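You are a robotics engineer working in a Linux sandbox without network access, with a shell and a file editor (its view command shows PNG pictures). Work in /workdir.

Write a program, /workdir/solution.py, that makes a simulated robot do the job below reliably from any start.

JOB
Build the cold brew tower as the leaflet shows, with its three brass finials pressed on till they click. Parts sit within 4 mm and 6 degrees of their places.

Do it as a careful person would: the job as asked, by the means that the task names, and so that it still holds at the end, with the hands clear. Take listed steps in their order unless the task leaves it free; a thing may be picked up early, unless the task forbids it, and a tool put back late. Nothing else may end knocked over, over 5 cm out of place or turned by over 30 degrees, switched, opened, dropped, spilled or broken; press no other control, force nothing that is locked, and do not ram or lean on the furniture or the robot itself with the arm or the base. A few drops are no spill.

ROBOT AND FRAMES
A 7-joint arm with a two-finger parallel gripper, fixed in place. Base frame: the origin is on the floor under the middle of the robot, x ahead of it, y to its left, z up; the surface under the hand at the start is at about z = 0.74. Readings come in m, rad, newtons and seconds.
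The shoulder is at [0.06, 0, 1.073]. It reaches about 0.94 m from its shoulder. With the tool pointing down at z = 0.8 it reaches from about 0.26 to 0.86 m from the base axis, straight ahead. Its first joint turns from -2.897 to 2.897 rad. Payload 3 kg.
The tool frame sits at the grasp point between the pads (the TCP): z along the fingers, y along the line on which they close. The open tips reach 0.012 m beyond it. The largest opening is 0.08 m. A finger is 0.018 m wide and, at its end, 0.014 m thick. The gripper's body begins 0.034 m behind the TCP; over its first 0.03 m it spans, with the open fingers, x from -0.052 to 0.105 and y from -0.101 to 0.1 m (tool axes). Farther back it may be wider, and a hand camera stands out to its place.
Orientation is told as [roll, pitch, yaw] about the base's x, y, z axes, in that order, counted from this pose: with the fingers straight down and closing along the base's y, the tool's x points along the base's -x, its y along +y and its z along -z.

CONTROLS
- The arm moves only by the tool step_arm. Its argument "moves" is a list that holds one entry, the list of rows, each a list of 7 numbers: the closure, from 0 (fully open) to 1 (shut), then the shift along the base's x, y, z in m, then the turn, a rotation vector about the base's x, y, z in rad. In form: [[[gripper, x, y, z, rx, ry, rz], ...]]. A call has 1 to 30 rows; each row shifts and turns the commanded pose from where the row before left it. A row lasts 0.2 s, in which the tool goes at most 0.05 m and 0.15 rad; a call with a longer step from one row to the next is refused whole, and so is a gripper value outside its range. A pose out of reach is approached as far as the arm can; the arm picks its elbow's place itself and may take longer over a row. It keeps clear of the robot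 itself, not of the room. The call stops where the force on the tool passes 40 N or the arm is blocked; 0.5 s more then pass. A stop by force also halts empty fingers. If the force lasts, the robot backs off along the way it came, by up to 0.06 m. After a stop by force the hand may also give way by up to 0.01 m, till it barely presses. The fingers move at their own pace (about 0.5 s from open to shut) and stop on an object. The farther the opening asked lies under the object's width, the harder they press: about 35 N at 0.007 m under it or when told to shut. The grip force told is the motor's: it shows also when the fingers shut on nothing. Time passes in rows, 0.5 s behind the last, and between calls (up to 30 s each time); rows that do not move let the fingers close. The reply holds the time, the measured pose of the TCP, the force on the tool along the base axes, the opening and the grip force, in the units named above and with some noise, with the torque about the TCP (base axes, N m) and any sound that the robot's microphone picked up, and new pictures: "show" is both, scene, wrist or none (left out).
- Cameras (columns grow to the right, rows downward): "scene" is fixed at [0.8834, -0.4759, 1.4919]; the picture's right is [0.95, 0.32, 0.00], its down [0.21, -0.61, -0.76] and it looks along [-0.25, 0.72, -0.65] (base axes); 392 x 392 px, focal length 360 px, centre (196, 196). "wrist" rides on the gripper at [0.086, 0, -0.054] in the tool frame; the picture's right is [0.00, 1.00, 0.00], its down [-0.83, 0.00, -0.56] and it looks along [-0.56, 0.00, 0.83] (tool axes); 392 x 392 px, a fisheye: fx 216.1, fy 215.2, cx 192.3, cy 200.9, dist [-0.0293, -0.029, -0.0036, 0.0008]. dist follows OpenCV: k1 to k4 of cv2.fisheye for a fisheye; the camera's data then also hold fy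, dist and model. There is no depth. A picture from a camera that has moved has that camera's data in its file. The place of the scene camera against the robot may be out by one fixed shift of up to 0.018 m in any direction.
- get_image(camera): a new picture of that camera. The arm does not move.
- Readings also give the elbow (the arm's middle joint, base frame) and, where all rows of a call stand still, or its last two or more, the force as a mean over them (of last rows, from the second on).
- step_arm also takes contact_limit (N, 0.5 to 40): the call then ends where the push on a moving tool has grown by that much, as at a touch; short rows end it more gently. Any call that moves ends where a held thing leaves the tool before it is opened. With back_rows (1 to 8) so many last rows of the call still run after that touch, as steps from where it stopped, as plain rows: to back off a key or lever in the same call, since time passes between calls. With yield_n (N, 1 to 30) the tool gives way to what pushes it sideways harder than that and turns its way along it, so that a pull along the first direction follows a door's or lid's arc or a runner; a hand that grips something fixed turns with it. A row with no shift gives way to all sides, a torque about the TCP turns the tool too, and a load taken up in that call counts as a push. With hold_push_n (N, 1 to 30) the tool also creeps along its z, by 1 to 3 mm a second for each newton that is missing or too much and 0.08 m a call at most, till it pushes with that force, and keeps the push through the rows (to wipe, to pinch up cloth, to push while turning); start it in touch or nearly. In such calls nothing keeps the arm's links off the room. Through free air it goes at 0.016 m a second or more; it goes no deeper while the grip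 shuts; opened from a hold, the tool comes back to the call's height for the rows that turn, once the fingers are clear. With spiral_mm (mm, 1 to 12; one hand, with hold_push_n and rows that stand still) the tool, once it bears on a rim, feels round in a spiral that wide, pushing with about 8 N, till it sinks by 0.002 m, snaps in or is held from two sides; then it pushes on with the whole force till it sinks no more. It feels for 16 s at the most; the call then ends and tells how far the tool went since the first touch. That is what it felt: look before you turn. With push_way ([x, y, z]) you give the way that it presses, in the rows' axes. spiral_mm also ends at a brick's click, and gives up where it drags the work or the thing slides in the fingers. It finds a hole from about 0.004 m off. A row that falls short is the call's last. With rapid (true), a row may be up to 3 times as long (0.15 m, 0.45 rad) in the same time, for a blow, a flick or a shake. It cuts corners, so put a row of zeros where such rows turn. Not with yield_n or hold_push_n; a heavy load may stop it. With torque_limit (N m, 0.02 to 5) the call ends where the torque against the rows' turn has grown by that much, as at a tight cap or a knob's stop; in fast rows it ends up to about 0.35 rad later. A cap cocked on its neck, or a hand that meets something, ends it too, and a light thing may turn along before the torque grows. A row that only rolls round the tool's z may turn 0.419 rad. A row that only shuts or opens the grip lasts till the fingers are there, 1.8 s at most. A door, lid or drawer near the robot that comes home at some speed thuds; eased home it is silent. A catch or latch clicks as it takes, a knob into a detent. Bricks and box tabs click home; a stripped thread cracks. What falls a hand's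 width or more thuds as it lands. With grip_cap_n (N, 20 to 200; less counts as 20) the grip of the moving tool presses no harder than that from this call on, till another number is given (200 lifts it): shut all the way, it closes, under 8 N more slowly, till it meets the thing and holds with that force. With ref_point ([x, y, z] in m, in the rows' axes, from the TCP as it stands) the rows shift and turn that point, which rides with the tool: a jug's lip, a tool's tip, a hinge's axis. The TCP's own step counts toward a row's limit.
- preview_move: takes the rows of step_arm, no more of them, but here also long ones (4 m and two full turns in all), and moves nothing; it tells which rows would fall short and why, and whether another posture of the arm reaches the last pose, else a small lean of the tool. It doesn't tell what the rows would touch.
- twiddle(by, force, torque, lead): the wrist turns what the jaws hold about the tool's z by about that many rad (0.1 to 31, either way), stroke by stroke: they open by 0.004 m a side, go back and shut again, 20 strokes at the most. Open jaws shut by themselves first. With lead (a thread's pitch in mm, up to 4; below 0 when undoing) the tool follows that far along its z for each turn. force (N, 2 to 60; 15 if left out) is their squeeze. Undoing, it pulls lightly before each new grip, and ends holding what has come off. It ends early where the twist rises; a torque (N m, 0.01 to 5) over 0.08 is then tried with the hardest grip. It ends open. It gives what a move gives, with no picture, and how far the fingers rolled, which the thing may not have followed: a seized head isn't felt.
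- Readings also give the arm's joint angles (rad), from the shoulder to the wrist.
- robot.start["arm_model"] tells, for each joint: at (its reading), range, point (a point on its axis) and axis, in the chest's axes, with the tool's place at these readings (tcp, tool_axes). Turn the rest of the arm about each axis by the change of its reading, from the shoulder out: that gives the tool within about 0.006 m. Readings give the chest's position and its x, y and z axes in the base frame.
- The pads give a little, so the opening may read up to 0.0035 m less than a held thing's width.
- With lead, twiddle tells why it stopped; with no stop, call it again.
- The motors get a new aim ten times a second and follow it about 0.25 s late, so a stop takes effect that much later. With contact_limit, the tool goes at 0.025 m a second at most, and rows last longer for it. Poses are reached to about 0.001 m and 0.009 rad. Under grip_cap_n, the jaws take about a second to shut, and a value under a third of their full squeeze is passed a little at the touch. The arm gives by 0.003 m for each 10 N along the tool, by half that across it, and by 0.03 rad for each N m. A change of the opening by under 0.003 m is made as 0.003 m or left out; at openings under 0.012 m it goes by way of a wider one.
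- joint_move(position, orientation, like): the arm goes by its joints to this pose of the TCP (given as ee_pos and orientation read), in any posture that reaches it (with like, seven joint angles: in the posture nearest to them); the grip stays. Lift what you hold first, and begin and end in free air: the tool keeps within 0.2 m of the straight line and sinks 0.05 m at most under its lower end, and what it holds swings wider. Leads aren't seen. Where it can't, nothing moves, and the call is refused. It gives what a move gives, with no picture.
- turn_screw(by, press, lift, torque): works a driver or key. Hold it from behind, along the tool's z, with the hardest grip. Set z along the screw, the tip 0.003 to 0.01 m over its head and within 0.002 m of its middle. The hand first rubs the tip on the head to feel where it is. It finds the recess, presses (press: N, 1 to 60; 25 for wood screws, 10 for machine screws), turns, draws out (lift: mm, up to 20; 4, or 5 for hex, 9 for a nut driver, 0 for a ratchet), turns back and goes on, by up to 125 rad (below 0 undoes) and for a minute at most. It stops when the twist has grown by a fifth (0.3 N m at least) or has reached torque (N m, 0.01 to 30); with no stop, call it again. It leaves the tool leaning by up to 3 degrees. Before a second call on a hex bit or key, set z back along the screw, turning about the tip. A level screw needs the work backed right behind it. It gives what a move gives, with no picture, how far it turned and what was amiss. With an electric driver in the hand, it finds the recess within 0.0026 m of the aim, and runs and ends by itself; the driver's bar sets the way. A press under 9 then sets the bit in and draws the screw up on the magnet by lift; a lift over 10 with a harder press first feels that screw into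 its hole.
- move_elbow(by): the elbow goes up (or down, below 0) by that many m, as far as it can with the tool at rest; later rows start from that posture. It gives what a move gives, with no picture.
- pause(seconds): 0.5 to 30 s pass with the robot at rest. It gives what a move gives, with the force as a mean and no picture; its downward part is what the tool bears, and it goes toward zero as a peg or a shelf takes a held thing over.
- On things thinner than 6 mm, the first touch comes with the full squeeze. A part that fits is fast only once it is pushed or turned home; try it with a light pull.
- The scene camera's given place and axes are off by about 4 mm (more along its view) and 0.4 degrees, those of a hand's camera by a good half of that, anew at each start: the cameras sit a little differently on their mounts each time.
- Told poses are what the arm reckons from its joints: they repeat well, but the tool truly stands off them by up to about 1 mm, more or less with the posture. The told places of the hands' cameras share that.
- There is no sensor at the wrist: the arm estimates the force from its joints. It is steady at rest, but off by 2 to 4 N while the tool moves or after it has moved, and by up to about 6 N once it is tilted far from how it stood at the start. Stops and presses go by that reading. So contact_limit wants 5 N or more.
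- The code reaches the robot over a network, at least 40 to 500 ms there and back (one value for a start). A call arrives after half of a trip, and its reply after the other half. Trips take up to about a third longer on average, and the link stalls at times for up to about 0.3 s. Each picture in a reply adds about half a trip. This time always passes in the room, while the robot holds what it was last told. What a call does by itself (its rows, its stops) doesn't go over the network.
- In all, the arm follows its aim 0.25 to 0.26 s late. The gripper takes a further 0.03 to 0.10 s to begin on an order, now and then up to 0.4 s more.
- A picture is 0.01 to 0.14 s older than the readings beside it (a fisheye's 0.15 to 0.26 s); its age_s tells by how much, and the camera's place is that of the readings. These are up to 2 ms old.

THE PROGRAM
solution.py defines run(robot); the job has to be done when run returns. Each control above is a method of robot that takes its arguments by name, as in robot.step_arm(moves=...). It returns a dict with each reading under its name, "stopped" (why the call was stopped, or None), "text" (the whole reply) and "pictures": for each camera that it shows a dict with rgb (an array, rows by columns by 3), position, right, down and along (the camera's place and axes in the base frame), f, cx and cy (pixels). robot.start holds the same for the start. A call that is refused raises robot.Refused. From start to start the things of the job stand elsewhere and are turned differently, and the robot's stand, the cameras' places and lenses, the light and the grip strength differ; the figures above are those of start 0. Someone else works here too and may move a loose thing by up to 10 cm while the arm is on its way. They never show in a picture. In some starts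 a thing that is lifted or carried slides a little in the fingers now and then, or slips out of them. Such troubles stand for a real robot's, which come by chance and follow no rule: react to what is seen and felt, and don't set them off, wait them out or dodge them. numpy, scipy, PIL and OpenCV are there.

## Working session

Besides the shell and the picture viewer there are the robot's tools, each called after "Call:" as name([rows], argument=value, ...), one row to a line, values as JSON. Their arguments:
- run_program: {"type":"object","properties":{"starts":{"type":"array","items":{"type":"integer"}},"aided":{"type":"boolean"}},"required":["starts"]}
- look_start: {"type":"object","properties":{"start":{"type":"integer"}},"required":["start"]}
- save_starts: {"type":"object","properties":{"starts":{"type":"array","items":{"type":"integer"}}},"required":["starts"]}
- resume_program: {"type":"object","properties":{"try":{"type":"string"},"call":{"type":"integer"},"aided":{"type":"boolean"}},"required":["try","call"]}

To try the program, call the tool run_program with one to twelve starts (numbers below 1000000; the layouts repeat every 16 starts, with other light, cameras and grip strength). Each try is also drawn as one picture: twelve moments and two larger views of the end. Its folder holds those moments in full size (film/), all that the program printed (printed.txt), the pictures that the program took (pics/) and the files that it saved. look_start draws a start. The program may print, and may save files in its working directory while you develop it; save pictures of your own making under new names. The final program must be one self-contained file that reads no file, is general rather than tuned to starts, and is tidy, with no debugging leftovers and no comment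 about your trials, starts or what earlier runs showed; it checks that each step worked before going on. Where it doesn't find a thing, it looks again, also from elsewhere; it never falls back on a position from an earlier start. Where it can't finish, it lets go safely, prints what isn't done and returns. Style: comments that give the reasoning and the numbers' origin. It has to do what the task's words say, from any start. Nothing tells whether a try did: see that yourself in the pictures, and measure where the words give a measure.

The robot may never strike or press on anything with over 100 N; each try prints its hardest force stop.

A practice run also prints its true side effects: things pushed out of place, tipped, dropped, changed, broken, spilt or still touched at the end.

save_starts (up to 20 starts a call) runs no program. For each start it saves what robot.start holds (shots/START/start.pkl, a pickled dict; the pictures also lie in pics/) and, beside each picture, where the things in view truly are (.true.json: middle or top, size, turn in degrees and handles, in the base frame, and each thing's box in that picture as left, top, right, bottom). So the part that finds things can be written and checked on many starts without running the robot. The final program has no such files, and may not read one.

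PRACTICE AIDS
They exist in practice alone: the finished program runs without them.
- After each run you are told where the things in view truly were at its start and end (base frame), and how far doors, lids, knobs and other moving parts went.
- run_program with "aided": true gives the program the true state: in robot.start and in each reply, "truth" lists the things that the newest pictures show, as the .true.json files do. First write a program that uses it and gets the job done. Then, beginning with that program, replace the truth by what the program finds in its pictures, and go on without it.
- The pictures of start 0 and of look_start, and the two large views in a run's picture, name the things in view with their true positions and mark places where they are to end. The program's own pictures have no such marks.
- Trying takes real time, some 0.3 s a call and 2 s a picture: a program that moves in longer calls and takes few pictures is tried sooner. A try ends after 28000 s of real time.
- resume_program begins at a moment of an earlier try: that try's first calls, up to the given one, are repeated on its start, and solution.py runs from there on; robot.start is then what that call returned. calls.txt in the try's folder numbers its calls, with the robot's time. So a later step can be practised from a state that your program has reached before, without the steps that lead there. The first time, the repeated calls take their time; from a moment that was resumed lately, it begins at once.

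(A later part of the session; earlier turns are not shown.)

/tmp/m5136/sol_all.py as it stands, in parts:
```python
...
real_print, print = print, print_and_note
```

```bash
cd /workdir && cat src/h_job.py; cat dev/devlog.py dev/build.py dev/ld.py
```

```text
# --------------------------------------------------------------------------
# Taking parts and seating them.
# --------------------------------------------------------------------------

# Where to try again after landing on a rim: most seats leave 0.5 to 1 mm of play.
# A long part may also have swung between the pads, which moves its foot along x.
PECKS = [np.zeros(3)] * 2 + [r * heading(angle) for r in (0.0009, 0.0018) for angle in np.array([0, 3, 1, 4, 2, 5]) * np.pi / 3]
SWINGS = [np.array([x, 0, 0]) for x in (0.003, -0.003, 0.005, -0.005)]
CHAMFERED = ("walnut post", "beech post", "shelf", "finial", "needle")    # these find their way under a push
SLIDE = 0.025    # the farthest that a part can slide down and still be held


class Builder(Bench):
    def __init__(self, robot):
        super().__init__(robot)
        self.steps = leaflet_steps()
        self.planner = None
        self.parked = []          # loose parts that have been moved to a better spot
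        self.grip = None          # how the held part was taken,
        self.origin = None        # where it stood,
        self.first_seen = None    # how it looked in the hand then,
        self.last_seen = None     # and how since

    # ---- taking ----

    def take(self, candidates, step=None):
        """Look at one of the candidates, grip it and lift it."""
        for _ in range(5):
            plan = self.planner.plan(candidates, self.parts, step, step and step.seat(self.tower))
            if plan is None:
                self.changed = True
                raise Trouble(f"no room for a grip on the {candidates[0].kind}")
            part, grip, pose = plan
            DEV.note("plan", part.kind, "r %.2f twist %.2f pitch %.2f" % (polar(part.at)[0], pose.twist, grip.pitch))  #dev
            before, rise = replace(part), lift_for(part)
            self.arm.closure = 1 - grip.opening / FULL_OPENING
            slender = part.shape.height > 0.1    # its sides are seen best from the slant
            view = self.look(self.outlook(pose, None if slender else part.at, pose.tcp[2] + rise))
            if not self.locate(part, view, self.besides(part)):
                self.find_again(part)
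            elif apart(before.at, part.at) < 0.005 and self.check_neighbours(part, view):
                break
        else:
            raise Trouble(f"the {part.kind} was never where it was looked for")
        pose = grip.pose(part.at, pose.yaw + wrap(part.yaw - before.yaw))
        above = pose.moved(rise * UP)
        self.travel(above)
        self.way_out = above.tcp[2]
        why = self.attempt([pose], step=0.005, contact_limit=TOUCH)
        if why is None:
            self.servo(np.zeros(3), pose.tcp, 0.001)
        if why or np.linalg.norm(self.arm.tcp - pose.tcp) > 0.002:
            raise Trouble(f"the fingers did not get down round the {part.kind}")
        self.arm.jaws(0.0, show="wrist")
        DEV.note("gripped", part.kind, self.arm.opening, self.arm.reply["finger_force"])  #dev
        if abs(self.arm.opening - part.shape.width + 0.0008) > 0.0025:    # the pads give by 0.8 mm
            opening = self.arm.opening
            self.arm.jaws(grip.opening)
            raise Trouble(f"the jaws closed to {opening:.4f} on the {part.kind}")
        self.parts.remove(part)
        self.grip, self.origin = grip, part
        self.held = in_tool(part, self.arm.tcp, self.arm.axes)
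        self.first_seen, _ = self.in_hand(self.view(), self.held, (0.001, 0.001, 0.0007, 0, 0.005, 0), (), "ref")
        self.held.at[1] = self.first_seen.at[1] = 0.0    # once it is free, the jaws centre it
        self.last_seen = self.first_seen
        self.go([above], step=0.006)

    def in_hand(self, view, held, spread, search, tag=None):
        """The held part as a picture shows it, in tool axes, and by how many of its
        outline points more than chance (one in five) lie on edges.  Slides and
        swings run up the picture, so only edges across that way count."""
        tcp, axes, level = self.arm.tcp, self.arm.axes, turn(self.arm.pose.yaw)
        found, support = measure([view], in_room(held, tcp, axes), self.parts, spread, search, level, tcp)
        if tag: DEV.fit(tag, view, in_room(held, tcp, axes), found, support, self.parts, level)  #dev
        points, normals = visible_outline(view, found, self.parts)
        if not len(points):
            return held, 0.0
        uv = view.project(found.point(points))
        offset, _ = view.edge_near(uv, normals, 2)
        on_edge = view.evidence(uv + offset[:, None] * normals, normals) * np.exp(-offset ** 2 / 2)
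        return in_tool(found, tcp, axes), (on_edge - 0.2) @ normals[:, 1] ** 2

    def check_hand(self, view, tag):
        """Follow the part if it has slid or swung between the pads.  A swing runs
        along the line of sight, where a fit wanders easily, so each freedom has to
        earn some outline points.  The sideways place is always taken as seen:
        then the camera's own error cancels against the seat's."""
        slides, swings = (2, np.arange(-SLIDE, 0.006, 0.0007)), (4, span(0.3, 0.02))
        fits = []
        for cost, start, spread, search in ((0, self.first_seen, (0.0003, 0.001, 0.0003, 0, 0.002, 0), ()),
                                            (0, self.last_seen, (0.0003, 0.001, 0.0003, 0, 0.002, 0), ()),
                                            (3, self.first_seen, (0.0003, 0.001, 0.01, 0, 0.002, 0), [slides]),
                                            (8, self.first_seen, (0.001, 0.001, 0.01, 0, 0.1, 0), [slides, swings])):
            found, points = self.in_hand(view, start, spread, search)
            if not search:
                found = replace(start, at=np.array([start.at[0], found.at[1], start.at[2]]))
            fits.append((points - cost, found))
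        points, found = max(fits, key=lambda fit: fit[0])
        DEV.hand(tag, self, view, fits, found)  #dev
        if points > 0:
            self.held = replace(found, at=self.held.at + found.at - self.last_seen.at,
                                axes=found.axes @ self.last_seen.axes.T @ self.held.axes)
            self.last_seen = found

    # ---- seating ----

    def servo(self, point, goal, within=0.00035):
        """Bring a point of the tool over the goal, by the readings.  The joints
        stick through steps under 1 mm, so a small step backs off first."""
        for _ in range(6):
            miss = (goal - self.arm.tcp - self.arm.axes @ point) * [1, 1, 0]
            size = np.linalg.norm(miss)
            DEV.trace(size)  #dev
            if size < within:
                break
            pose = self.arm.pose
            self.go([pose.moved(miss)] if size > 0.0012 else [pose.moved(-0.0015 * miss / size)] * 2 + [pose.moved(0.6 * miss)])

    def pose_for(self, step, yaw, height):
        """The tool's pose that holds the part upright, so high over its seat."""
        seat, axis = step.seat(self.tower), FINGERS_DOWN @ self.held.axes[:, 2]
        pose = Pose(np.zeros(3), yaw, -np.arctan2(axis[0], axis[2]))
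        if step.caged:    # between the posts the hand can neither tilt nor shift
            if abs(pose.pitch) > 0.09 or abs(self.held.at[0] - self.grip.behind) > 0.003:
                raise Trouble(f"the {step.kind} hangs askew in the fingers")
            pose.pitch = 0.0
        if step.kind == "shelf":
            pose.yaw += wrap(seat.yaw - in_room(self.held, pose.tcp, pose.axes).yaw, THIRDS[1])
        return pose.moved(seat.at + height * UP - pose.axes @ self.held.at)

    def over_seat(self, step):
        return self.held_part().at[2] - step.seat(self.tower).at[2]

    def check_seat(self, step, view):
        """Measure what the part is to sit on.  False if the tower has been moved."""
        seen = []
        for name in (step.guide,) if step.guide else step.hosts:
            host = self.tower[name]
            others = self.besides(host)
            if in_sight(view, host, others) > 0.1:
                found, support = measure([view], host, others, (0.002, 0.002, 0.0007, 0, 0, 0.02 * (host.kind in ("base", "shelf"))),
                                         [(0, span(0.003, 0.001)), (1, span(0.003, 0.001))])
                DEV.fit("hover", view, host, found, support, others, turn(self.arm.pose.yaw))  #dev
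                seen.append(support)
                if support >= SEEN:
                    carry_along(self.tower.values() if step.guide else [host], replace(host), found)
        return max(seen, default=1) > SEEN / 2

    def rod_top(self, step, view):
        """Where the rod ends that the lid has to be threaded on; it may lean."""
        rod = self.tower[step.threads]
        found, support = measure([view], rod, self.besides(rod), (0.0005, 0.0005, 0.0007, 0.03, 0.03, 0),
                                 [(3, span(0.05, 0.01)), (4, span(0.05, 0.01))])
        DEV.fit("rod", view, rod, found, support, self.besides(rod), turn(self.arm.pose.yaw))  #dev
        return (found if support >= SEEN else rod).point([0, 0, rod.shape.height])

    def push(self, force):
        self.attempt([], rest=8, hold_push_n=force, push_way=[0, 0, -1])

    def descend(self, step, gate, end):
        """Down from over the gate until something is touched; slowly through the
        gate itself, so that a landing on a rim stays light."""
        lined_up, height = self.arm.pose, self.over_seat(step)
        heights = [*np.arange(height - 0.0012, max(gate - 0.004, end), -0.0012), end]
        return self.attempt([lined_up.moved((z - height) * UP) for z in heights], step=0.002 if end < 0 else 0.005,
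                            contact_limit=TOUCH)

    def pass_gate(self, step, yaw, number):
        """From over one gate, down to over the next one or onto the seat."""
        gate, last = step.gates[number], number + 1 == len(step.gates)
        # The last move aims 6 mm too deep, so that it ends on the seat by touch.
        end = -0.006 if last else min(step.gates[number + 1] + HOVER, gate - 0.004)
        # Depths are felt to about 0.6 mm; a finial rests 1.5 mm high, on its catch.
        seated = np.clip(0.45 * gate, 0.0018, 0.003) + 0.0015 * (step.kind == "finial")
        for peck in PECKS + SWINGS * (self.held.shape.tips > 0.055):
            view = self.look()
            self.check_hand(view, "hand")
            if not self.check_seat(step, view):
                raise Trouble(f"the place for the {step.kind} is not as it was")
            goal = self.rod_top(step, view) if step.threads and number == 0 else step.seat(self.tower).at
            shift = (goal - step.seat(self.tower).at) * [1, 1, 0] + peck @ turn(yaw).T
            why = self.attempt([self.pose_for(step, yaw, gate + 0.003).moved(shift)], step=0.003, contact_limit=TOUCH)
            if why is None:
                if gate:
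                    self.servo(self.held.at, step.seat(self.tower).at + shift, 0.00035 if last else 0.0007)
                DEV.note("miss", (self.held_part().at - step.seat(self.tower).at - shift) * 1e3)  #dev
                why = self.descend(step, gate, end)
            DEV.note("down", (why or "")[:18], (self.held_part().at - step.seat(self.tower).at) * 1e3, self.arm.reply["ft_force"])  #dev
            if why is None and not last:
                return
            if last and seated < self.over_seat(step) < gate + (0.002 if step.kind in CHAMFERED else -0.003):
                self.push(10)
                DEV.note("  !! pushed", (self.held_part().at - step.seat(self.tower).at) * 1e3, self.arm.reply["ft_force"])  #dev
            self.check_hand(self.look(), "touch")
            if last and self.over_seat(step) < seated and (why or self.over_seat(step) > end + 0.002):
                return
            DEV.note("  !! peck", step.name, self.over_seat(step) * 1e3)  #dev
            self.rise(self.pose_for(step, yaw, gate + HOVER))
        raise Trouble(f"the {step.kind} does not come to rest in its place")

    def put(self, step):
        """Set the held part on its seat, let go and look at it."""
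        _, pose = self.planner.seat_pose(self.grip, step, step.seat(self.tower), cylinders_of(self.parts),
                                         self.arm.pose.twist if step.place else 0.0)
        if pose is None:
            raise Trouble(f"no room for the hand at the {step.kind}'s place")
        # The part may have slid down on the way, so the last stretch is guarded.
        hover = self.pose_for(step, pose.yaw, step.gates[0] + HOVER)
        self.travel(hover.moved(SLIDE * UP))
        self.way_out = hover.tcp[2] + SLIDE
        self.attempt([hover], step=0.005, contact_limit=TOUCH)
        for number in range(len(step.gates)):
            self.pass_gate(step, pose.yaw, number)
        part = step.seat(self.tower)
        part = replace(part, at=np.r_[self.held_part().at[:2], part.at[2]])
        clear = self.pose_for(step, pose.yaw, max(part.shape.height - part.shape.tips + 0.025, step.caged * (step.gates[0] + HOVER)))
        self.held = None
        self.parts.append(part)
        self.arm.jaws(self.grip.opening)
        self.rise(clear)
        self.way_out = None
        self.check_placed(part, self.look())
        return part

    def press_home(self, finial):
        """Press on the dome with the shut fingertips till it clicks; in a grip it
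        would slide first.  True if the click was heard."""
        over = Pose(finial.at + (finial.shape.height + 0.0127 + 0.003) * UP, self.arm.pose.yaw)
        self.arm.jaws(0.0)
        self.go([over], step=0.005, contact_limit=TOUCH)
        self.way_out = over.tcp[2] + 0.02
        self.servo(np.zeros(3), over.tcp, 0.001)
        for force in (15, 22, 30, 30):
            if self.arm.clicks == self.clicks_before:
                self.push(force)
                DEV.note("pressed", force, (self.arm.tcp - over.tcp) * 1e3, self.arm.reply["ft_force"], self.arm.clicks)  #dev
        self.rise(over.at_height(self.way_out))
        return self.arm.clicks > self.clicks_before

    def check_placed(self, part, view):
        """The part must stand as it was let go; if not, it counts as loose again."""
        others, level, spin = self.besides(part), turn(self.arm.pose.yaw), 0.02 * (part.kind == "shelf")
        seated, support = measure([view], part, others, (0.001, 0.001, 0.0007, 0.002, 0.002, spin),
                                  [(0, span(0.002, 0.001)), (1, span(0.002, 0.001))], level)
        DEV.fit("placed", view, part, seated, support, others, level)  #dev
        free, better = measure([view], part, others, (0.001, 0.001, 0.004, 0.08, 0.08, spin),
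                               [(2, span(0.004, 0.001) + 0.003), (3, span(0.12, 0.03)), (4, span(0.12, 0.03))], level)
        DEV.fit("free", view, part, free, better, others, level)  #dev
        if better > support + 0.15 and (free.at[2] > part.at[2] + 0.002 or free.lean > 0.05):
            part.at, part.axes, part.built = free.at, free.axes, False
            raise Trouble(f"the {part.kind} does not sit flat")
        if support < SEEN / 2:
            part.built, self.lost = False, part
            raise Trouble(f"the {part.kind} is not where it was let go")
        part.at, part.axes = np.r_[seated.at[:2], part.at[2]], turn(seated.yaw)

    # ---- the whole job ----

    def make_room(self):
        while self.changed and (part := self.planner.in_the_way(self.parts, self.tower, self.parked)):
            DEV.note("=== park", part.kind)  #dev
            self.take([part])
            self.parked.append(self.put(setting_down(self.planner.parking_place(part, self.grip, self.parts, self.tower))))
        self.changed = False

    def do(self, step):
        if self.held:
            self.put(setting_down(self.origin))
        if self.lost:
            self.find_again(self.lost)
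            self.lost = None
        self.make_room()
        candidates = loose(step.kind, self.parts)
        # A post that stands free on the table goes first: it could be knocked over.
        self.take([part for part in candidates if not part.racked] or candidates, step)
        self.clicks_before = self.arm.clicks
        self.tower[step.name] = self.put(step)
        if step.kind == "finial" and not self.press_home(self.tower[step.name]):
            print(f"Not done: {step.name} did not click")

    def build(self):
        if not DEV.restore(self):  #dev
          self.survey(); self.refine_mount()  #dev
        #final self.survey()
        #final self.refine_mount()
        self.planner = Planner(self.room, self.steps)
        for step in self.steps:
            if step.name in self.tower: continue  #dev
            if DEV.checkpoint(self, step.name): return  #dev
            for _ in range(4):
                try:
                    self.do(step)
                    break
                except Trouble as trouble:
                    print(f"{step.name}: {trouble}")
            else:
                raise Trouble(f"the {step.name} is not in place")
        self.travel(facing(heading(polar(self.arm.tcp)[1]) * 0.38 + [*SHOULDER[:2], 1.15], 0.0))


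def run(robot):
    robot = DEV.wrap(robot)  #dev
    builder = Builder(robot)
    try:
        builder.build()
    except Trouble as trouble:
        print("Not finished:", trouble)
    finally:  #dev
        DEV.save(builder)  #dev


class Dev:
    def __init__(self):
        self.lines, self.said = [], 0
        self.log, self.clock, self.calls, self.states, self.sizes = [], 0, 0, {}, []
        np.set_printoptions(suppress=True, precision=3, linewidth=200)

    def note(self, *words):
        if self.sizes:
            words, self.sizes = words + ("servo", *self.sizes), []
        line = " ".join(map(str, ["%5.0f" % self.clock, *[np.round(w, 4) if isinstance(w, float) else w for w in words]]))
        self.lines.append(line)
        if LOUD or (any(k in line for k in ("!!", "SLID", "again")) and "snap" not in line):
            self.said += 1
            if self.said < 9: real_print(line[:110])

    def hand(self, tag, b, view, fits, found):
        tcp, axes = b.arm.tcp, b.arm.axes
        self.fit(tag, view, in_room(b.last_seen, tcp, axes), in_room(found, tcp, axes), 0.0, b.parts, turn(b.arm.pose.yaw))
        self.lines[-1] += " pts " + str([round(float(f[0])) for f in fits])
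        if np.linalg.norm((found.at - b.last_seen.at)[::2]) > 1e-6:
            self.note("SLID", found.kind, tag, (found.at - b.last_seen.at) * 1e3, [round(float(f[0])) for f in fits])

    def call(self, arm, rows, guard):
        r = arm.reply
        self.clock = r["clock"]
        self.reply = {k: v for k, v in r.items() if k not in ("pictures", "truth")}
        self.log.append(("call", self.reply, guard, np.sum(rows, 0)))
        known = {"stopped", "text", "clock", "ee_pos", "orientation", "ft_force", "mean force", "wrist_torque", "opening",
                 "finger_force", "joint angles", "elbow", "pictures", "truth", "chest position", "chest axes",
                 "joints allow a turn about the tool's z of", "stops so far", "hardest press of base, trunk or arm so far"}
        extra = {k: v for k, v in r.items() if k not in known and not k.startswith('stopped')}
        if extra or (r["stopped"] and "contact_limit" not in guard):
            self.note("  !!", r["stopped"], extra, np.round(r["joint angles"], 2))

    def fit(self, tag, view, before, after, support, others, frame=np.eye(3)):
        pack = lambda p: (p.kind, p.at.copy(), p.axes.copy())
        self.log.append(("fit", tag, np.array(view.picture["position"]), self.reply, pack(before), pack(after), support,
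                         [pack(o) for o in others]))
        rot = Rotation.from_matrix(after.axes @ before.axes.T).as_rotvec() @ frame
        self.note("  %-6s %-13s sup %.2f d" % (tag, after.kind, support), np.round((after.at - before.at) @ frame * 1e3, 1), np.round(rot * 1e3))

    def trace(self, size):
        self.sizes.append(round(size * 1e3, 1))

    def wrap(self, robot):
        dev = self
        self.__init__()

        class Counting:
            def __getattr__(_, name):
                thing = getattr(robot, name)
                if not callable(thing) or name == "Refused":
                    return thing

                def call(**k):
                    reply = thing(**k)
                    dev.calls += 1
                    return reply
                return call
        return Counting()

    def checkpoint(self, b, name):
        import pickle
        pack = lambda p: (p.kind, p.at.copy(), p.axes.copy(), p.built, p.racked)
        index = lambda p: [i for i, q in enumerate(b.parts) if q is p][0]
        self.states[name] = dict(calls=self.calls, mount=b.mount, parts=[pack(p) for p in b.parts],
                                 tower={k: index(p) for k, p in b.tower.items()}, parked=[index(p) for p in b.parked if p in b.parts],
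                                 arm=(b.arm.closure, b.arm.aim_tcp, b.arm.aim_axes))
        self.states["room"] = (b.room.cells[0, 0], b.room.inland.astype(np.float16), b.room.leaflet and pack(b.room.leaflet))
        pickle.dump(self.states, open("states.pkl", "wb"))
        self.note("=== %s (call %d)" % (name, self.calls))
        return name == STOP_AT

    def restore(self, b):
        import pickle
        if not RESUME:
            return False
        self.states = pickle.load(open("/workdir/runs/%s/states.pkl" % RESUME[0], "rb"))
        s = self.states[RESUME[1]]
        self.calls, b.mount, b.parts = s["calls"], s["mount"], [Part(*p) for p in s["parts"]]
        for p in b.parts: p.racked = bool(not p.built and p.at[2] > TABLE + 0.003)
        b.tower, b.parked = {k: b.parts[i] for k, i in s["tower"].items()}, [b.parts[i] for i in s["parked"]]
        b.arm.closure, b.arm.aim_tcp, b.arm.aim_axes = s["arm"]; b.changed = len(b.tower) == 1
        corner, inland, leaflet = self.states["room"]
        b.room = Room.__new__(Room); b.room.caution = 0
        x, y = np.meshgrid(*[np.arange(len(inland)) * CELL] * 2)
        b.room.cells, b.room.inland, b.room.leaflet = np.stack([x, y, 0 * x], -1) + corner, inland.astype(np.float32), leaflet and Part(*leaflet)
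        return True

    def save(self, builder):
        import pickle
        pickle.dump((builder.mount, self.log), open("log.pkl", "wb"))
        open("notes.txt", "w").write("\n".join(self.lines) + "\n")
        print("built", len(builder.tower), "clicks", builder.arm.clicks)


def print_and_note(*words, print=print):
    DEV.lines.append("PRINT " + " ".join(map(str, words)))
    print(*words)


DEV, LOUD = Dev(), False
real_print, print = print, print_and_note
"""build.py [final] | [resume RUN "step name"] [stop "step name"]"""
import glob,sys,re,pickle
a=sys.argv
src=''.join(open(f).read() for f in sorted(glob.glob('/workdir/src/*.py')))
if 'final' in a:
    src=''.join(l.replace('#final ','') for l in src.splitlines(True) if not l.rstrip().endswith('#dev'))
    assert 'DEV' not in src
else:
    res=tuple(a[a.index('resume')+1:][:2]) if 'resume' in a else None
    src+=open('/workdir/dev/devlog.py').read()+'RESUME, STOP_AT = %r, %r\n'%(res,a[a.index('stop')+1] if 'stop' in a else None)
    if res: print('resume try',res[0],'call',pickle.load(open('/workdir/runs/%s/states.pkl'%res[0],'rb'))[res[1]]['calls'])
open('/workdir/solution.py','w').write(src); compile(src,'solution.py','exec'); print(len(src.splitlines()),'lines')
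import sys,glob,json,os,pickle; sys.path.insert(0,'/workdir'); sys.path.insert(0,'/workdir/dev')
import numpy as np, cv2
from mont import mont
np.set_printoptions(suppress=True,precision=2,linewidth=170)
src=''.join(open(f).read() for f in sorted(glob.glob('/workdir/src/*.py')))
src+=open('/workdir/dev/devlog.py').read(); os.makedirs('/tmp/m%d'%os.getpid(),exist_ok=True); open('/tmp/m%d/sol_all.py'%os.getpid(),'w').write(src); sys.path.insert(0,'/tmp/m%d'%os.getpid())
from sol_all import *
import sol_all as S
print=real_print
CT=np.array([0.086,0,-0.054]); CA=np.array([[0,1,0],[-.8266,0,-.5628],[-.5628,0,.8266]])
def loadreply(path,opening=0.08):
    c=json.load(open(path.replace('.png','.json'))); c['rgb']=cv2.imread(path)[...,::-1].copy()
    cam='wrist' if 'wrist' in path else 'scene'
    R=np.array([c['right'],c['down'],c['along']]).T@CA; u,_,vt=np.linalg.svd(R); R=u@vt
    return {'pictures':{cam:c},'ee_pos':np.array(c['position'])-R@CT,'orientation':Rotation.from_matrix(R@FINGERS_DOWN).as_euler('xyz'),'opening':opening}
def loadview(path,mount=np.zeros(7),opening=0.08):
    return View(loadreply(path,opening),'wrist' if 'wrist' in path else 'scene',mount)
def overlay(view,parts,others=(),scale=3,box=None,mask=False,gain=1.0):
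    im=(view.rgb[...,::-1]*gain).clip(0,255)
    if mask: im=im*(0.6+0.4*view.free[...,None])
    im=cv2.resize(im.astype(np.uint8),None,fx=scale,fy=scale,interpolation=cv2.INTER_CUBIC); U=[]
    for k,p in enumerate(parts):
        pts,_=visible_outline(view,p,[o for o in others if o is not p]); uv=view.project(p.point(pts)); U.append(uv)
        for q in uv: cv2.circle(im,(int((q[0]+.5)*scale*8-4),int((q[1]+.5)*scale*8-4)),5,[(0,255,0),(0,255,255),(255,0,255)][k%3],-1,cv2.LINE_AA,3)
    if box:
        uv=np.vstack(U); m=np.clip((uv.min(0)+uv.max(0))/2 if len(uv) else np.array([196,196]),box/2,392-box/2); a=((m-box/2)*scale).astype(int); im=im[a[1]:a[1]+int(box*scale),a[0]:a[0]+int(box*scale)]
    return im
NAMES={'round tower base':'base','long walnut post':'walnut post','short beech post':'beech post','three-armed shelf':'shelf','cork coaster':'coaster','straight glass carafe':'carafe','white drip lid':'white lid','short grounds glass':'grounds glass','stemmed steel filter':'filter','red shower lid':'red lid','tall water glass':'water glass'}
```

```bash
cd /workdir && grep -h -B1 -A2 "left the tool" runs/02[3-6]_start*/notes.txt | cut -c1-330 | head -60; grep -h "out of reach" runs/026_start43/notes.txt | cut -c1-420 | head -3; cat dev/stats.py; python3 dev/stats.py runs/026_start3[78] runs/026_start4[145] 2>&1 | tail -50
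```

```text
  481   ref    red lid       sup 0.85 d [ 0.1  0.6 -0. ] [ 0. -1.  0.]
  484   !! stopped in row 7: the held thing left the tool; the commanded pose is now the measured one {} [ 0.22  0.09 -0.17  2.38  0.02  0.68 -0.02]
PRINT red lid: the red lid slipped out of the fingers
  486 again red lid [0.56  0.023 0.74 ] 0.9985078
--
  495   ref    red lid       sup 0.80 d [ 0.1 -0.3 -0.1] [ 0. -1. -0.]
  498   !! stopped in row 6: the held thing left the tool; the commanded pose is now the measured one {} [ 0.2   0.11 -0.15  2.39  0.02  0.65 -0.02]
PRINT red lid: the red lid slipped out of the fingers
  501 again red lid [0.561 0.021 0.74 ] 0.9988423
--
  691   ref    finial        sup 0.71 d [-0.2  0.9  0.2] [0. 0. 0.]
  693   !! stopped in row 6: the held thing left the tool; the commanded pose is now the measured one {} [ 1.    0.22  0.07  2.81 -0.1   0.12  0.08]
PRINT finial 1: the finial slipped out of the fingers
  697 again finial [0.233 0.319 0.74 ] 0.9538291
--
  178   ref    walnut post   sup 0.82 d [ 0.1 -1.   0.5] [-0.  2. -0.]
  185   !! stopped in row 17: the held thing left the tool; the commanded pose is now the measured one {'heard': 'thud'} [ 0.89  0.34 -0.13  1.63  0.04  1.18 -0.09]
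PRINT walnut post 1: the walnut post slipped out of the fingers
  188 again walnut post [0.434 0.507 0.74 ] 0.6226219
--
PRINT needle: the needle slipped out of the fingers
 1024   !! stopped in row 1: the held thing left the tool; the commanded pose is now the measured one {} [ 0.61  0.96  0.25  1.1  -0.23  1.11  0.1 ]
PRINT needle: stopped in row 1: the held thing left the tool; the commanded pose is now the measured one
 1028 again needle [0.417 0.494 0.74 ] 0.38157898
 1030 again needle [0.417 0.494 0.74 ] 0.38157898
  161   !! None {'out of reach, approached as far as the arm can': 'row 16 (row 16: joint 1 at its end (1 is at the shoulder); short by 0.012 m and 0.017 rad)'} [ 2.86 -1.5  -1.64  1.44 -1.56  1.42  0.58]
  164   !! None {'out of reach, approached as far as the arm can': 'row 1 (row 1: joint 1 at its end (1 is at the shoulder); short by 0.02 m and 0.035 rad)'} [ 2.86 -1.59 -1.55  1.43 -1.66  1.49  0.57]
  165   !! None {'out of reach, approached as far as the arm can': 'row 1 (row 1: joint 1 at its end (1 is at the shoulder); short by 0.02 m and 0.035 rad)'} [ 2.86 -1.59 -1.55  1.43 -1.66  1.49  0.57]
"""stats.py RUNGLOB : per kind support and offsets of the logged fits"""
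from ld import *
import collections
runs=sorted(sum([glob.glob('/workdir/runs/'+g) for g in sys.argv[1:]],[])); T=collections.defaultdict(list); R=collections.defaultdict(list)
for d in runs:
    _,log=pickle.load(open(d+'/log.pkl','rb'))
    for e in log:
        if e[0]=='fit':
            lv=turn(e[3]['orientation'][2]); dd=(e[5][1]-e[4][1])@lv*1e3
            T[e[1],e[4][0]].append([e[6],*dd]); R[d[-11:],e[1]].append(dd)
for tag in ('locate','beside','ref','hand','hover','rod','touch','placed'):
    print(tag)
    for (t,k),v in T.items():
        if t==tag: v=np.array(v); print('   %-14s n %3d sup min %.2f p10 %.2f med %.2f   med d'%(k,len(v),v[:,0].min(),np.percentile(v[:,0],10),np.median(v[:,0])),np.round(np.median(v[:,1:],0),1),'mad',np.round(1.48*np.median(abs(v[:,1:]-np.median(v[:,1:],0)),0),1))
for d in runs: print(d[-11:],*[(t,np.round(np.median(R[d[-11:],t],0),1).tolist()) for t in ('ref','hand','hover','placed') if R[d[-11:],t]])
locate
beside
ref
hand
hover
rod
touch
placed
```

```bash
cd /workdir && cat dev/t5.py dev/fits.py; ls runs/025_start62 runs/025_start62/pics | head -20; grep -n -A12 "left the tool" runs/025_start62/notes.txt | cut -c1-160 | head -40
```

```text
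"""t5.py a b : dry-run the planner and the routes on saved layouts"""
from ld import *
import time
class FakeRobot: start={'opening':.08,'ee_pos':[.15,.48,1.07],'orientation':[0,0,0]}
def world(d):
    B=Builder(FakeRobot); B.room=Room.__new__(Room); B.room.caution=0
    if os.path.exists(d+'/world.pkl'):
        P,c,i,l=pickle.load(open(d+'/world.pkl','rb')); B.parts=[Part(*p) for p in P]
        B.room.cells=c.astype(float); B.room.inland=i; B.room.leaflet=Part('leaflet',*l)
    else:
        S.RESUME=(d.split('/')[-1],'walnut post 1'); DEV.restore(B)
    for p in B.parts: p.racked=bool(not p.built and p.at[2]>TABLE+.003)
    B.tower={'base':B.parts[0]}; B.parts[0].built=True; B.planner=Planner(B.room,B.steps); return B
WORLDS=sorted(glob.glob('/workdir/runs/009*'))+['/workdir/runs/023_start34','/workdir/runs/023_start32']+sorted(glob.glob('/workdir/runs/024_start4[67]'))
if __name__=='__main__':
  for d in WORLDS[int(sys.argv[1]):int(sys.argv[2])]:
    B=world(d); P=B.planner; t0=time.time(); out=[]
    for _ in range(10):
        p=P.in_the_way(B.parts,B.tower,B.parked)
        if p is None: break
        _,g,pose=P.plan([p],B.parts); spot=P.parking_place(p,g,B.parts,B.tower); out.append('PARK %s r%.2f p%.0f ->r%.2f'%(p.kind,polar(p.at)[0],np.degrees(g.pitch),polar(spot.at)[0])); B.parts.remove(p); B.parts.append(spot); B.parked.append(spot)
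    t1=time.time()
    for st in B.steps:
        seat=st.seat(B.tower); pl=P.plan(loose(st.kind,B.parts),B.parts,st,seat)
        if pl is None: out.append('NONE '+st.name); p=loose(st.kind,B.parts)[0]
        else:
            p,g,pose=pl; c=B.room.shaft(pose,lift_for(p),hand_balls(g.opening),cylinders_of(B.besides(p)))
            if abs(g.pitch)>.2 or c<.008 or g.arm: out.append('%s r%.2f p%.0f t%.1f c%.0f%s'%(st.name,polar(p.at)[0],np.degrees(g.pitch),pose.twist,c*1e3,' A' if g.arm else ''))
        B.parts.remove(p); B.parts.append(seat); B.tower[st.name]=seat
    print(int(d[-2:])%16,'t %.0f %.0f'%(t1-t0,time.time()-t1),'; '.join(out))
"""python3 dev/fits.py RUN [kind-substr] [tag,tag] [box] -> /tmp/f.png ; green = before, yellow = after"""
from ld import *
def loadlog(d):
    mount,log=pickle.load(open(d+'/log.pkl','rb'))
    files=sorted(glob.glob(d+'/pics/*wrist.json')); pos=np.array([json.load(open(f))['position'] for f in files])
    return mount,log,files,pos
def fits(d,kind='',tags=None):
    mount,log,files,pos=loadlog(d); out=[]
    for e in log:
        if e[0]!='fit' or kind not in e[4][0] or (tags and e[1] not in tags): continue
        i=np.argmin(np.linalg.norm(pos-e[2],axis=1)); f=files[i].replace('.json','.png')
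        rep=loadreply(f,e[3]['opening'])
        v=View(rep,'wrist',mount); out.append(dict(tag=e[1],file=f,view=v,reply=e[3],before=Part(*e[4]),after=Part(*e[5]),sup=e[6],others=[Part(*o) for o in e[7]]))
    return out
if __name__=='__main__':
    a=sys.argv+['']*6; F=fits(a[1],a[2],a[3].split(',') if a[3] else None); box=int(a[4] or 200); ims=[]
    if a[5]: F=F[slice(*[int(x) if x else None for x in a[5].split(':')])]
    for f in F:
        g=min(2.5,200/np.percentile(f['view'].rgb,98))
        im=overlay(f['view'],[f['before'],f['after']],f['others'],scale=max(1,round(480/box)),box=box,gain=g)
        cv2.putText(im,'%s %s %s %.2f'%(f['file'][-13:-10],f['tag'],f['after'].kind,f['sup']),(3,14),0,.5,(0,0,255),1); ims.append(im)
    mont(ims,'/tmp/f.png',min(len(ims),3)); print(len(ims))
runs/025_start62:
calls.txt
film
film.png
log.pkl
notes.txt
pics
printed.txt
solution.py
states.pkl

runs/025_start62/pics:
000_scene.json
000_scene.png
000_wrist.json
000_wrist.png
001_wrist.json
001_wrist.png
002_wrist.json
002_wrist.png
46:  185   !! stopped in row 17: the held thing left the tool; the commanded pose is now the measured one {'heard': 'thud'} [ 0.89  0.34 -0.13  1.63  0.04  1.18
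47-PRINT walnut post 1: the walnut post slipped out of the fingers
48-  188 again walnut post [0.434 0.507 0.74 ] 0.6226219
49-  188 plan walnut post r 0.63 twist 0.00 pitch 0.00
50-  198   locate walnut post   sup 0.22 d [0.3 4.1 0. ] [0. 0. 0.]
51-  202 again walnut post [0.468 0.505 0.74 ] 0.8198215
52-  202 plan walnut post r 0.65 twist 0.00 pitch 0.00
53-  204   locate walnut post   sup 0.21 d [-5.5  8.2  0. ] [0. 0. 0.]
54-  208 again walnut post [0.482 0.503 0.74 ] 0.8469126
55-  208 plan walnut post r 0.66 twist 0.00 pitch 0.00
56-  211   locate walnut post   sup 0.09 d [-1.  -0.3 -0. ] [0. 0. 0.]
57-  214 again walnut post [0.486 0.503 0.74 ] 0.8493631
58-  214 plan walnut post r 0.66 twist 0.00 pitch 0.00
```

```bash
cd /workdir && grep -v "^PRINT" runs/026_start42/notes.txt | tail -25 | cut -c1-200; cat runs/026_start42/printed.txt | cut -c1-200; python3 - <<'E'
import pickle
for r in ('026_start42','026_start40'):
    _,log=pickle.load(open('/workdir/runs/%s/log.pkl'%r,'rb'))
    calls=[e for e in log if e[0]=='call']
    idx=[i for i,e in enumerate(calls) if 'left the tool' in (e[1]['stopped'] or '')] or [len(calls)-8]
    print(r)
    for e in calls[idx[0]-4:idx[0]+3]: print('  ',e[1]['clock'],e[1]['opening'],e[1]['finger_force'],e[1]['ee_pos'],(e[1]['stopped'] or '')[:50],e[1].get('heard'))
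E
```

```text
   93 elbow 0.0418 0.0017 [-0.006 -0.023  0.005  0.005 -0.005 -0.012  0.007] [0.321 0.209 0.4  ] None
   96   locate base          sup 0.92 d [-0.5  0.4  0. ] [0. 0. 0.]
  100 elbow 0.0405 0.0014 [ 0.01  -0.019 -0.009 -0.002  0.007  0.    -0.005] [-0.019  0.177  0.1  ] None
  104   locate base          sup 0.88 d [ 0.5  0.2 -0.1] [-0. -0.  0.]
  111   locate base          sup 0.84 d [ 0.   0.2 -0.3] [ 0. -0.  1.]
  111 calibrated [ 1.148  2.969 -2.138  2.259 -3.176 -2.442 -0.523] [0.522 0.32  0.74 ] 0.8118 0.873
  111 === walnut post 1 (call 30)
  111 === park blue lid
  111 plan blue lid r 0.74 twist 0.35 pitch 0.00
  119 elbow 0.0288 0.0021 [-0.011 -0.019  0.016  0.007 -0.014 -0.012  0.01 ] [-0.065 -0.237  0.3  ] None
  123   locate blue lid      sup 0.71 d [-0.2  0.2  0.1] [0. 0. 0.]
  128 gripped blue lid 0.0566 33.4 servo 0.2
  128   ref    blue lid      sup 0.75 d [-0.1 -0.5  0.2] [-0. -3.  0.]
  137 elbow 0.0252 0.0006 [-0.003 -0.007  0.002  0.     0.005 -0.003 -0.009] [ 0.727 -0.289 -0.241] None
  143   hand   blue lid      sup 0.00 d [-0. -0.  0.] [0. 0. 0.] pts [65, 65, 62, 59]
  145 miss [-0.464  0.315  2.8  ]
  147 down stopped in row 6:  [0.036 0.715 0.3  ] [-0.3, -1.3, 1.5]
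  148   touch  blue lid      sup 0.00 d [ 0. -0.  0.] [0. 0. 0.] pts [63, 63, 61, 56]
  153   placed blue lid      sup 0.83 d [-1.   0.4 -0.1] [-0. -1.  0.]
  153   free   blue lid      sup 0.83 d [-0.3  0.4 -0.6] [ -0. -18.   0.]
  153 plan walnut post r 0.79 twist 0.35 pitch 0.00
  165   locate walnut post   sup 0.70 d [-1.6  0.2 -0.1] [0. 0. 0.]
  172 gripped walnut post 0.0182 33.9 servo 0.4
  172   ref    walnut post   sup 0.69 d [-0.1 -0.2 -0.1] [ 0.  1. -0.]
  177 again walnut post [0.555 0.724 0.74 ] 0.6141243
walnut post 1: the walnut post slipped out of the fingers
  177 again walnut post [0.555 0.724 0.74 ] 0.6141243
walnut post 1: no room for a grip on the walnut post
walnut post 1: no room for a grip on the walnut post
walnut post 1: no room for a grip on the walnut post
Not finished: the walnut post 1 is not in place
built 1 clicks 0
026_start42
   147.2 0.0566 33.2 [0.3818, 0.5805, 0.7597] stopped in row 6: the force on the tool changed by None
   148.2 0.0566 32.8 [0.3818, 0.5805, 0.7597]  None
   150.1 0.0678 0.0 [0.3814, 0.5798, 0.7596]  None
   152.1 0.0678 0.0 [0.3809, 0.5799, 0.7924]  None
   153.2 0.0678 0.1 [0.3808, 0.58, 0.7922]  None
   163.2 0.0286 0.0 [0.5936, 0.5814, 0.9601]  None
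   165.0 0.0286 0.0 [0.5947, 0.5824, 0.9349]  None
026_start40
   1017.6 0.0201 0.1 [0.6171, 0.5325, 0.876]  None
   1019.8 0.0201 0.0 [0.617, 0.5327, 0.8423]  None
   1021.4 0.0092 36.7 [0.617, 0.5327, 0.8422]  None
   1023.5 0.0 0.0 [0.6169, 0.5325, 0.8763]  None
   1024.2 0.0 28.4 [0.6167, 0.5325, 0.8799] stopped in row 1: the held thing left the tool; th None
   1025.4 0.0 28.2 [0.6168, 0.5327, 0.8755]  None
   1027.8 0.0 28.4 [0.6171, 0.5327, 0.9195]  None
```

```bash
cd /workdir && python3 - <<'E'
import pickle
for r in ('026_start42','025_start62','025_start63','025_start36','025_start39'):
    _,log=pickle.load(open('/workdir/runs/%s/log.pkl'%r,'rb'))
    calls=[e for e in log if e[0]=='call']
    idx=[i for i,e in enumerate(calls) if 'left the tool' in (e[1]['stopped'] or '')] or ([len(calls)-3] if '42' in r else [])
    print(r)
    for i in idx[:2]:
      for e in calls[i-2:i+3]: print('  ',e[1]['clock'],e[1]['opening'],e[1]['finger_force'],e[1]['ee_pos'],(e[1]['stopped'] or '')[:50],e[1].get('heard'))
      print()
E
python3 dev/stats.py '026_start3[78]' '026_start4[145]' '025_start3[69]' 2>&1 | grep -v "^start\|^026\|^025" | cut -c1-62 | awk '/^locate/,/^ref/'
```

```text
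026_start42
   166.7 0.0286 0.1 [0.5931, 0.5832, 0.9346]  None
   170.0 0.0286 0.0 [0.5929, 0.5831, 0.8782]  None
   171.6 0.0182 33.9 [0.5929, 0.5832, 0.8785]  None
   174.7 0.0092 32.8 [0.593, 0.5827, 0.9344]  None
   177.1 0.0092 32.9 [0.589, 0.578, 0.9611]  None

025_start62
   177.7 0.0183 34.4 [0.4371, 0.6697, 0.8785]  None
   180.7 0.0183 34.0 [0.4367, 0.6694, 0.9347]  None
   185.1 0.0 26.6 [0.527, 0.4596, 1.0656] stopped in row 17: the held thing left the tool; t thud
   188.5 0.0 26.7 [0.5834, 0.5235, 0.9623]  None
   196.5 0.029 0.1 [0.4341, 0.5071, 0.9618]  None

025_start63
025_start36
   481.0 0.0524 38.2 [0.5613, 0.0231, 0.7596]  None
   482.4 0.0524 37.6 [0.5613, 0.0228, 0.78]  None
   484.2 0.0 25.5 [0.5617, 0.0235, 0.9261] stopped in row 7: the held thing left the tool; th None
   486.5 0.0 26.0 [0.6476, 0.0273, 0.9197]  None
   489.4 0.0636 0.1 [0.6457, 0.0276, 0.7811]  None

   494.8 0.0524 38.1 [0.5603, 0.0228, 0.76]  None
   496.2 0.0524 38.6 [0.5611, 0.0236, 0.7804]  None
   498.1 0.0 29.2 [0.5603, 0.0231, 0.9138] stopped in row 6: the held thing left the tool; th None
   500.7 0.0 29.2 [0.6467, 0.027, 0.9203]  None
   503.6 0.064 0.1 [0.6467, 0.0241, 0.7813]  None

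025_start39
locate
   base           n  42 sup min 0.79 p10 0.83 med 0.89   med d
   walnut post    n  21 sup min 0.61 p10 0.66 med 0.70   med d
   coaster        n   8 sup min 0.81 p10 0.82 med 0.90   med d
   carafe         n   7 sup min 0.60 p10 0.64 med 0.68   med d
   white lid      n   8 sup min 0.89 p10 0.90 med 0.94   med d
   shelf          n  14 sup min 0.81 p10 0.84 med 0.87   med d
   grounds glass  n   7 sup min 0.48 p10 0.59 med 0.69   med d
   filter         n   7 sup min 0.57 p10 0.62 med 0.92   med d
   red lid        n   9 sup min 0.82 p10 0.83 med 0.92   med d
   beech post     n  21 sup min 0.39 p10 0.48 med 0.57   med d
   finial         n  25 sup min 0.14 p10 0.66 med 0.79   med d
   water glass    n   8 sup min 0.57 p10 0.62 med 0.70   med d
   needle         n   7 sup min 0.62 p10 0.66 med 0.71   med d
   blue lid       n   8 sup min 0.55 p10 0.64 med 0.72   med d
beside
   water glass    n  13 sup min 0.53 p10 0.58 med 0.68   med d
   blue lid       n  14 sup min 0.55 p10 0.65 med 0.73   med d
   red lid        n   7 sup min 0.77 p10 0.78 med 0.85   med d
   finial         n  24 sup min 0.55 p10 0.61 med 0.81   med d
   filter         n   7 sup min 0.69 p10 0.69 med 0.74   med d
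   shelf          n   8 sup min 0.79 p10 0.79 med 0.82   med d
   white lid      n   4 sup min 0.88 p10 0.89 med 0.91   med d
   grounds glass  n   3 sup min 0.67 p10 0.68 med 0.72   med d
   carafe         n   1 sup min 0.67 p10 0.67 med 0.67   med d
ref
```

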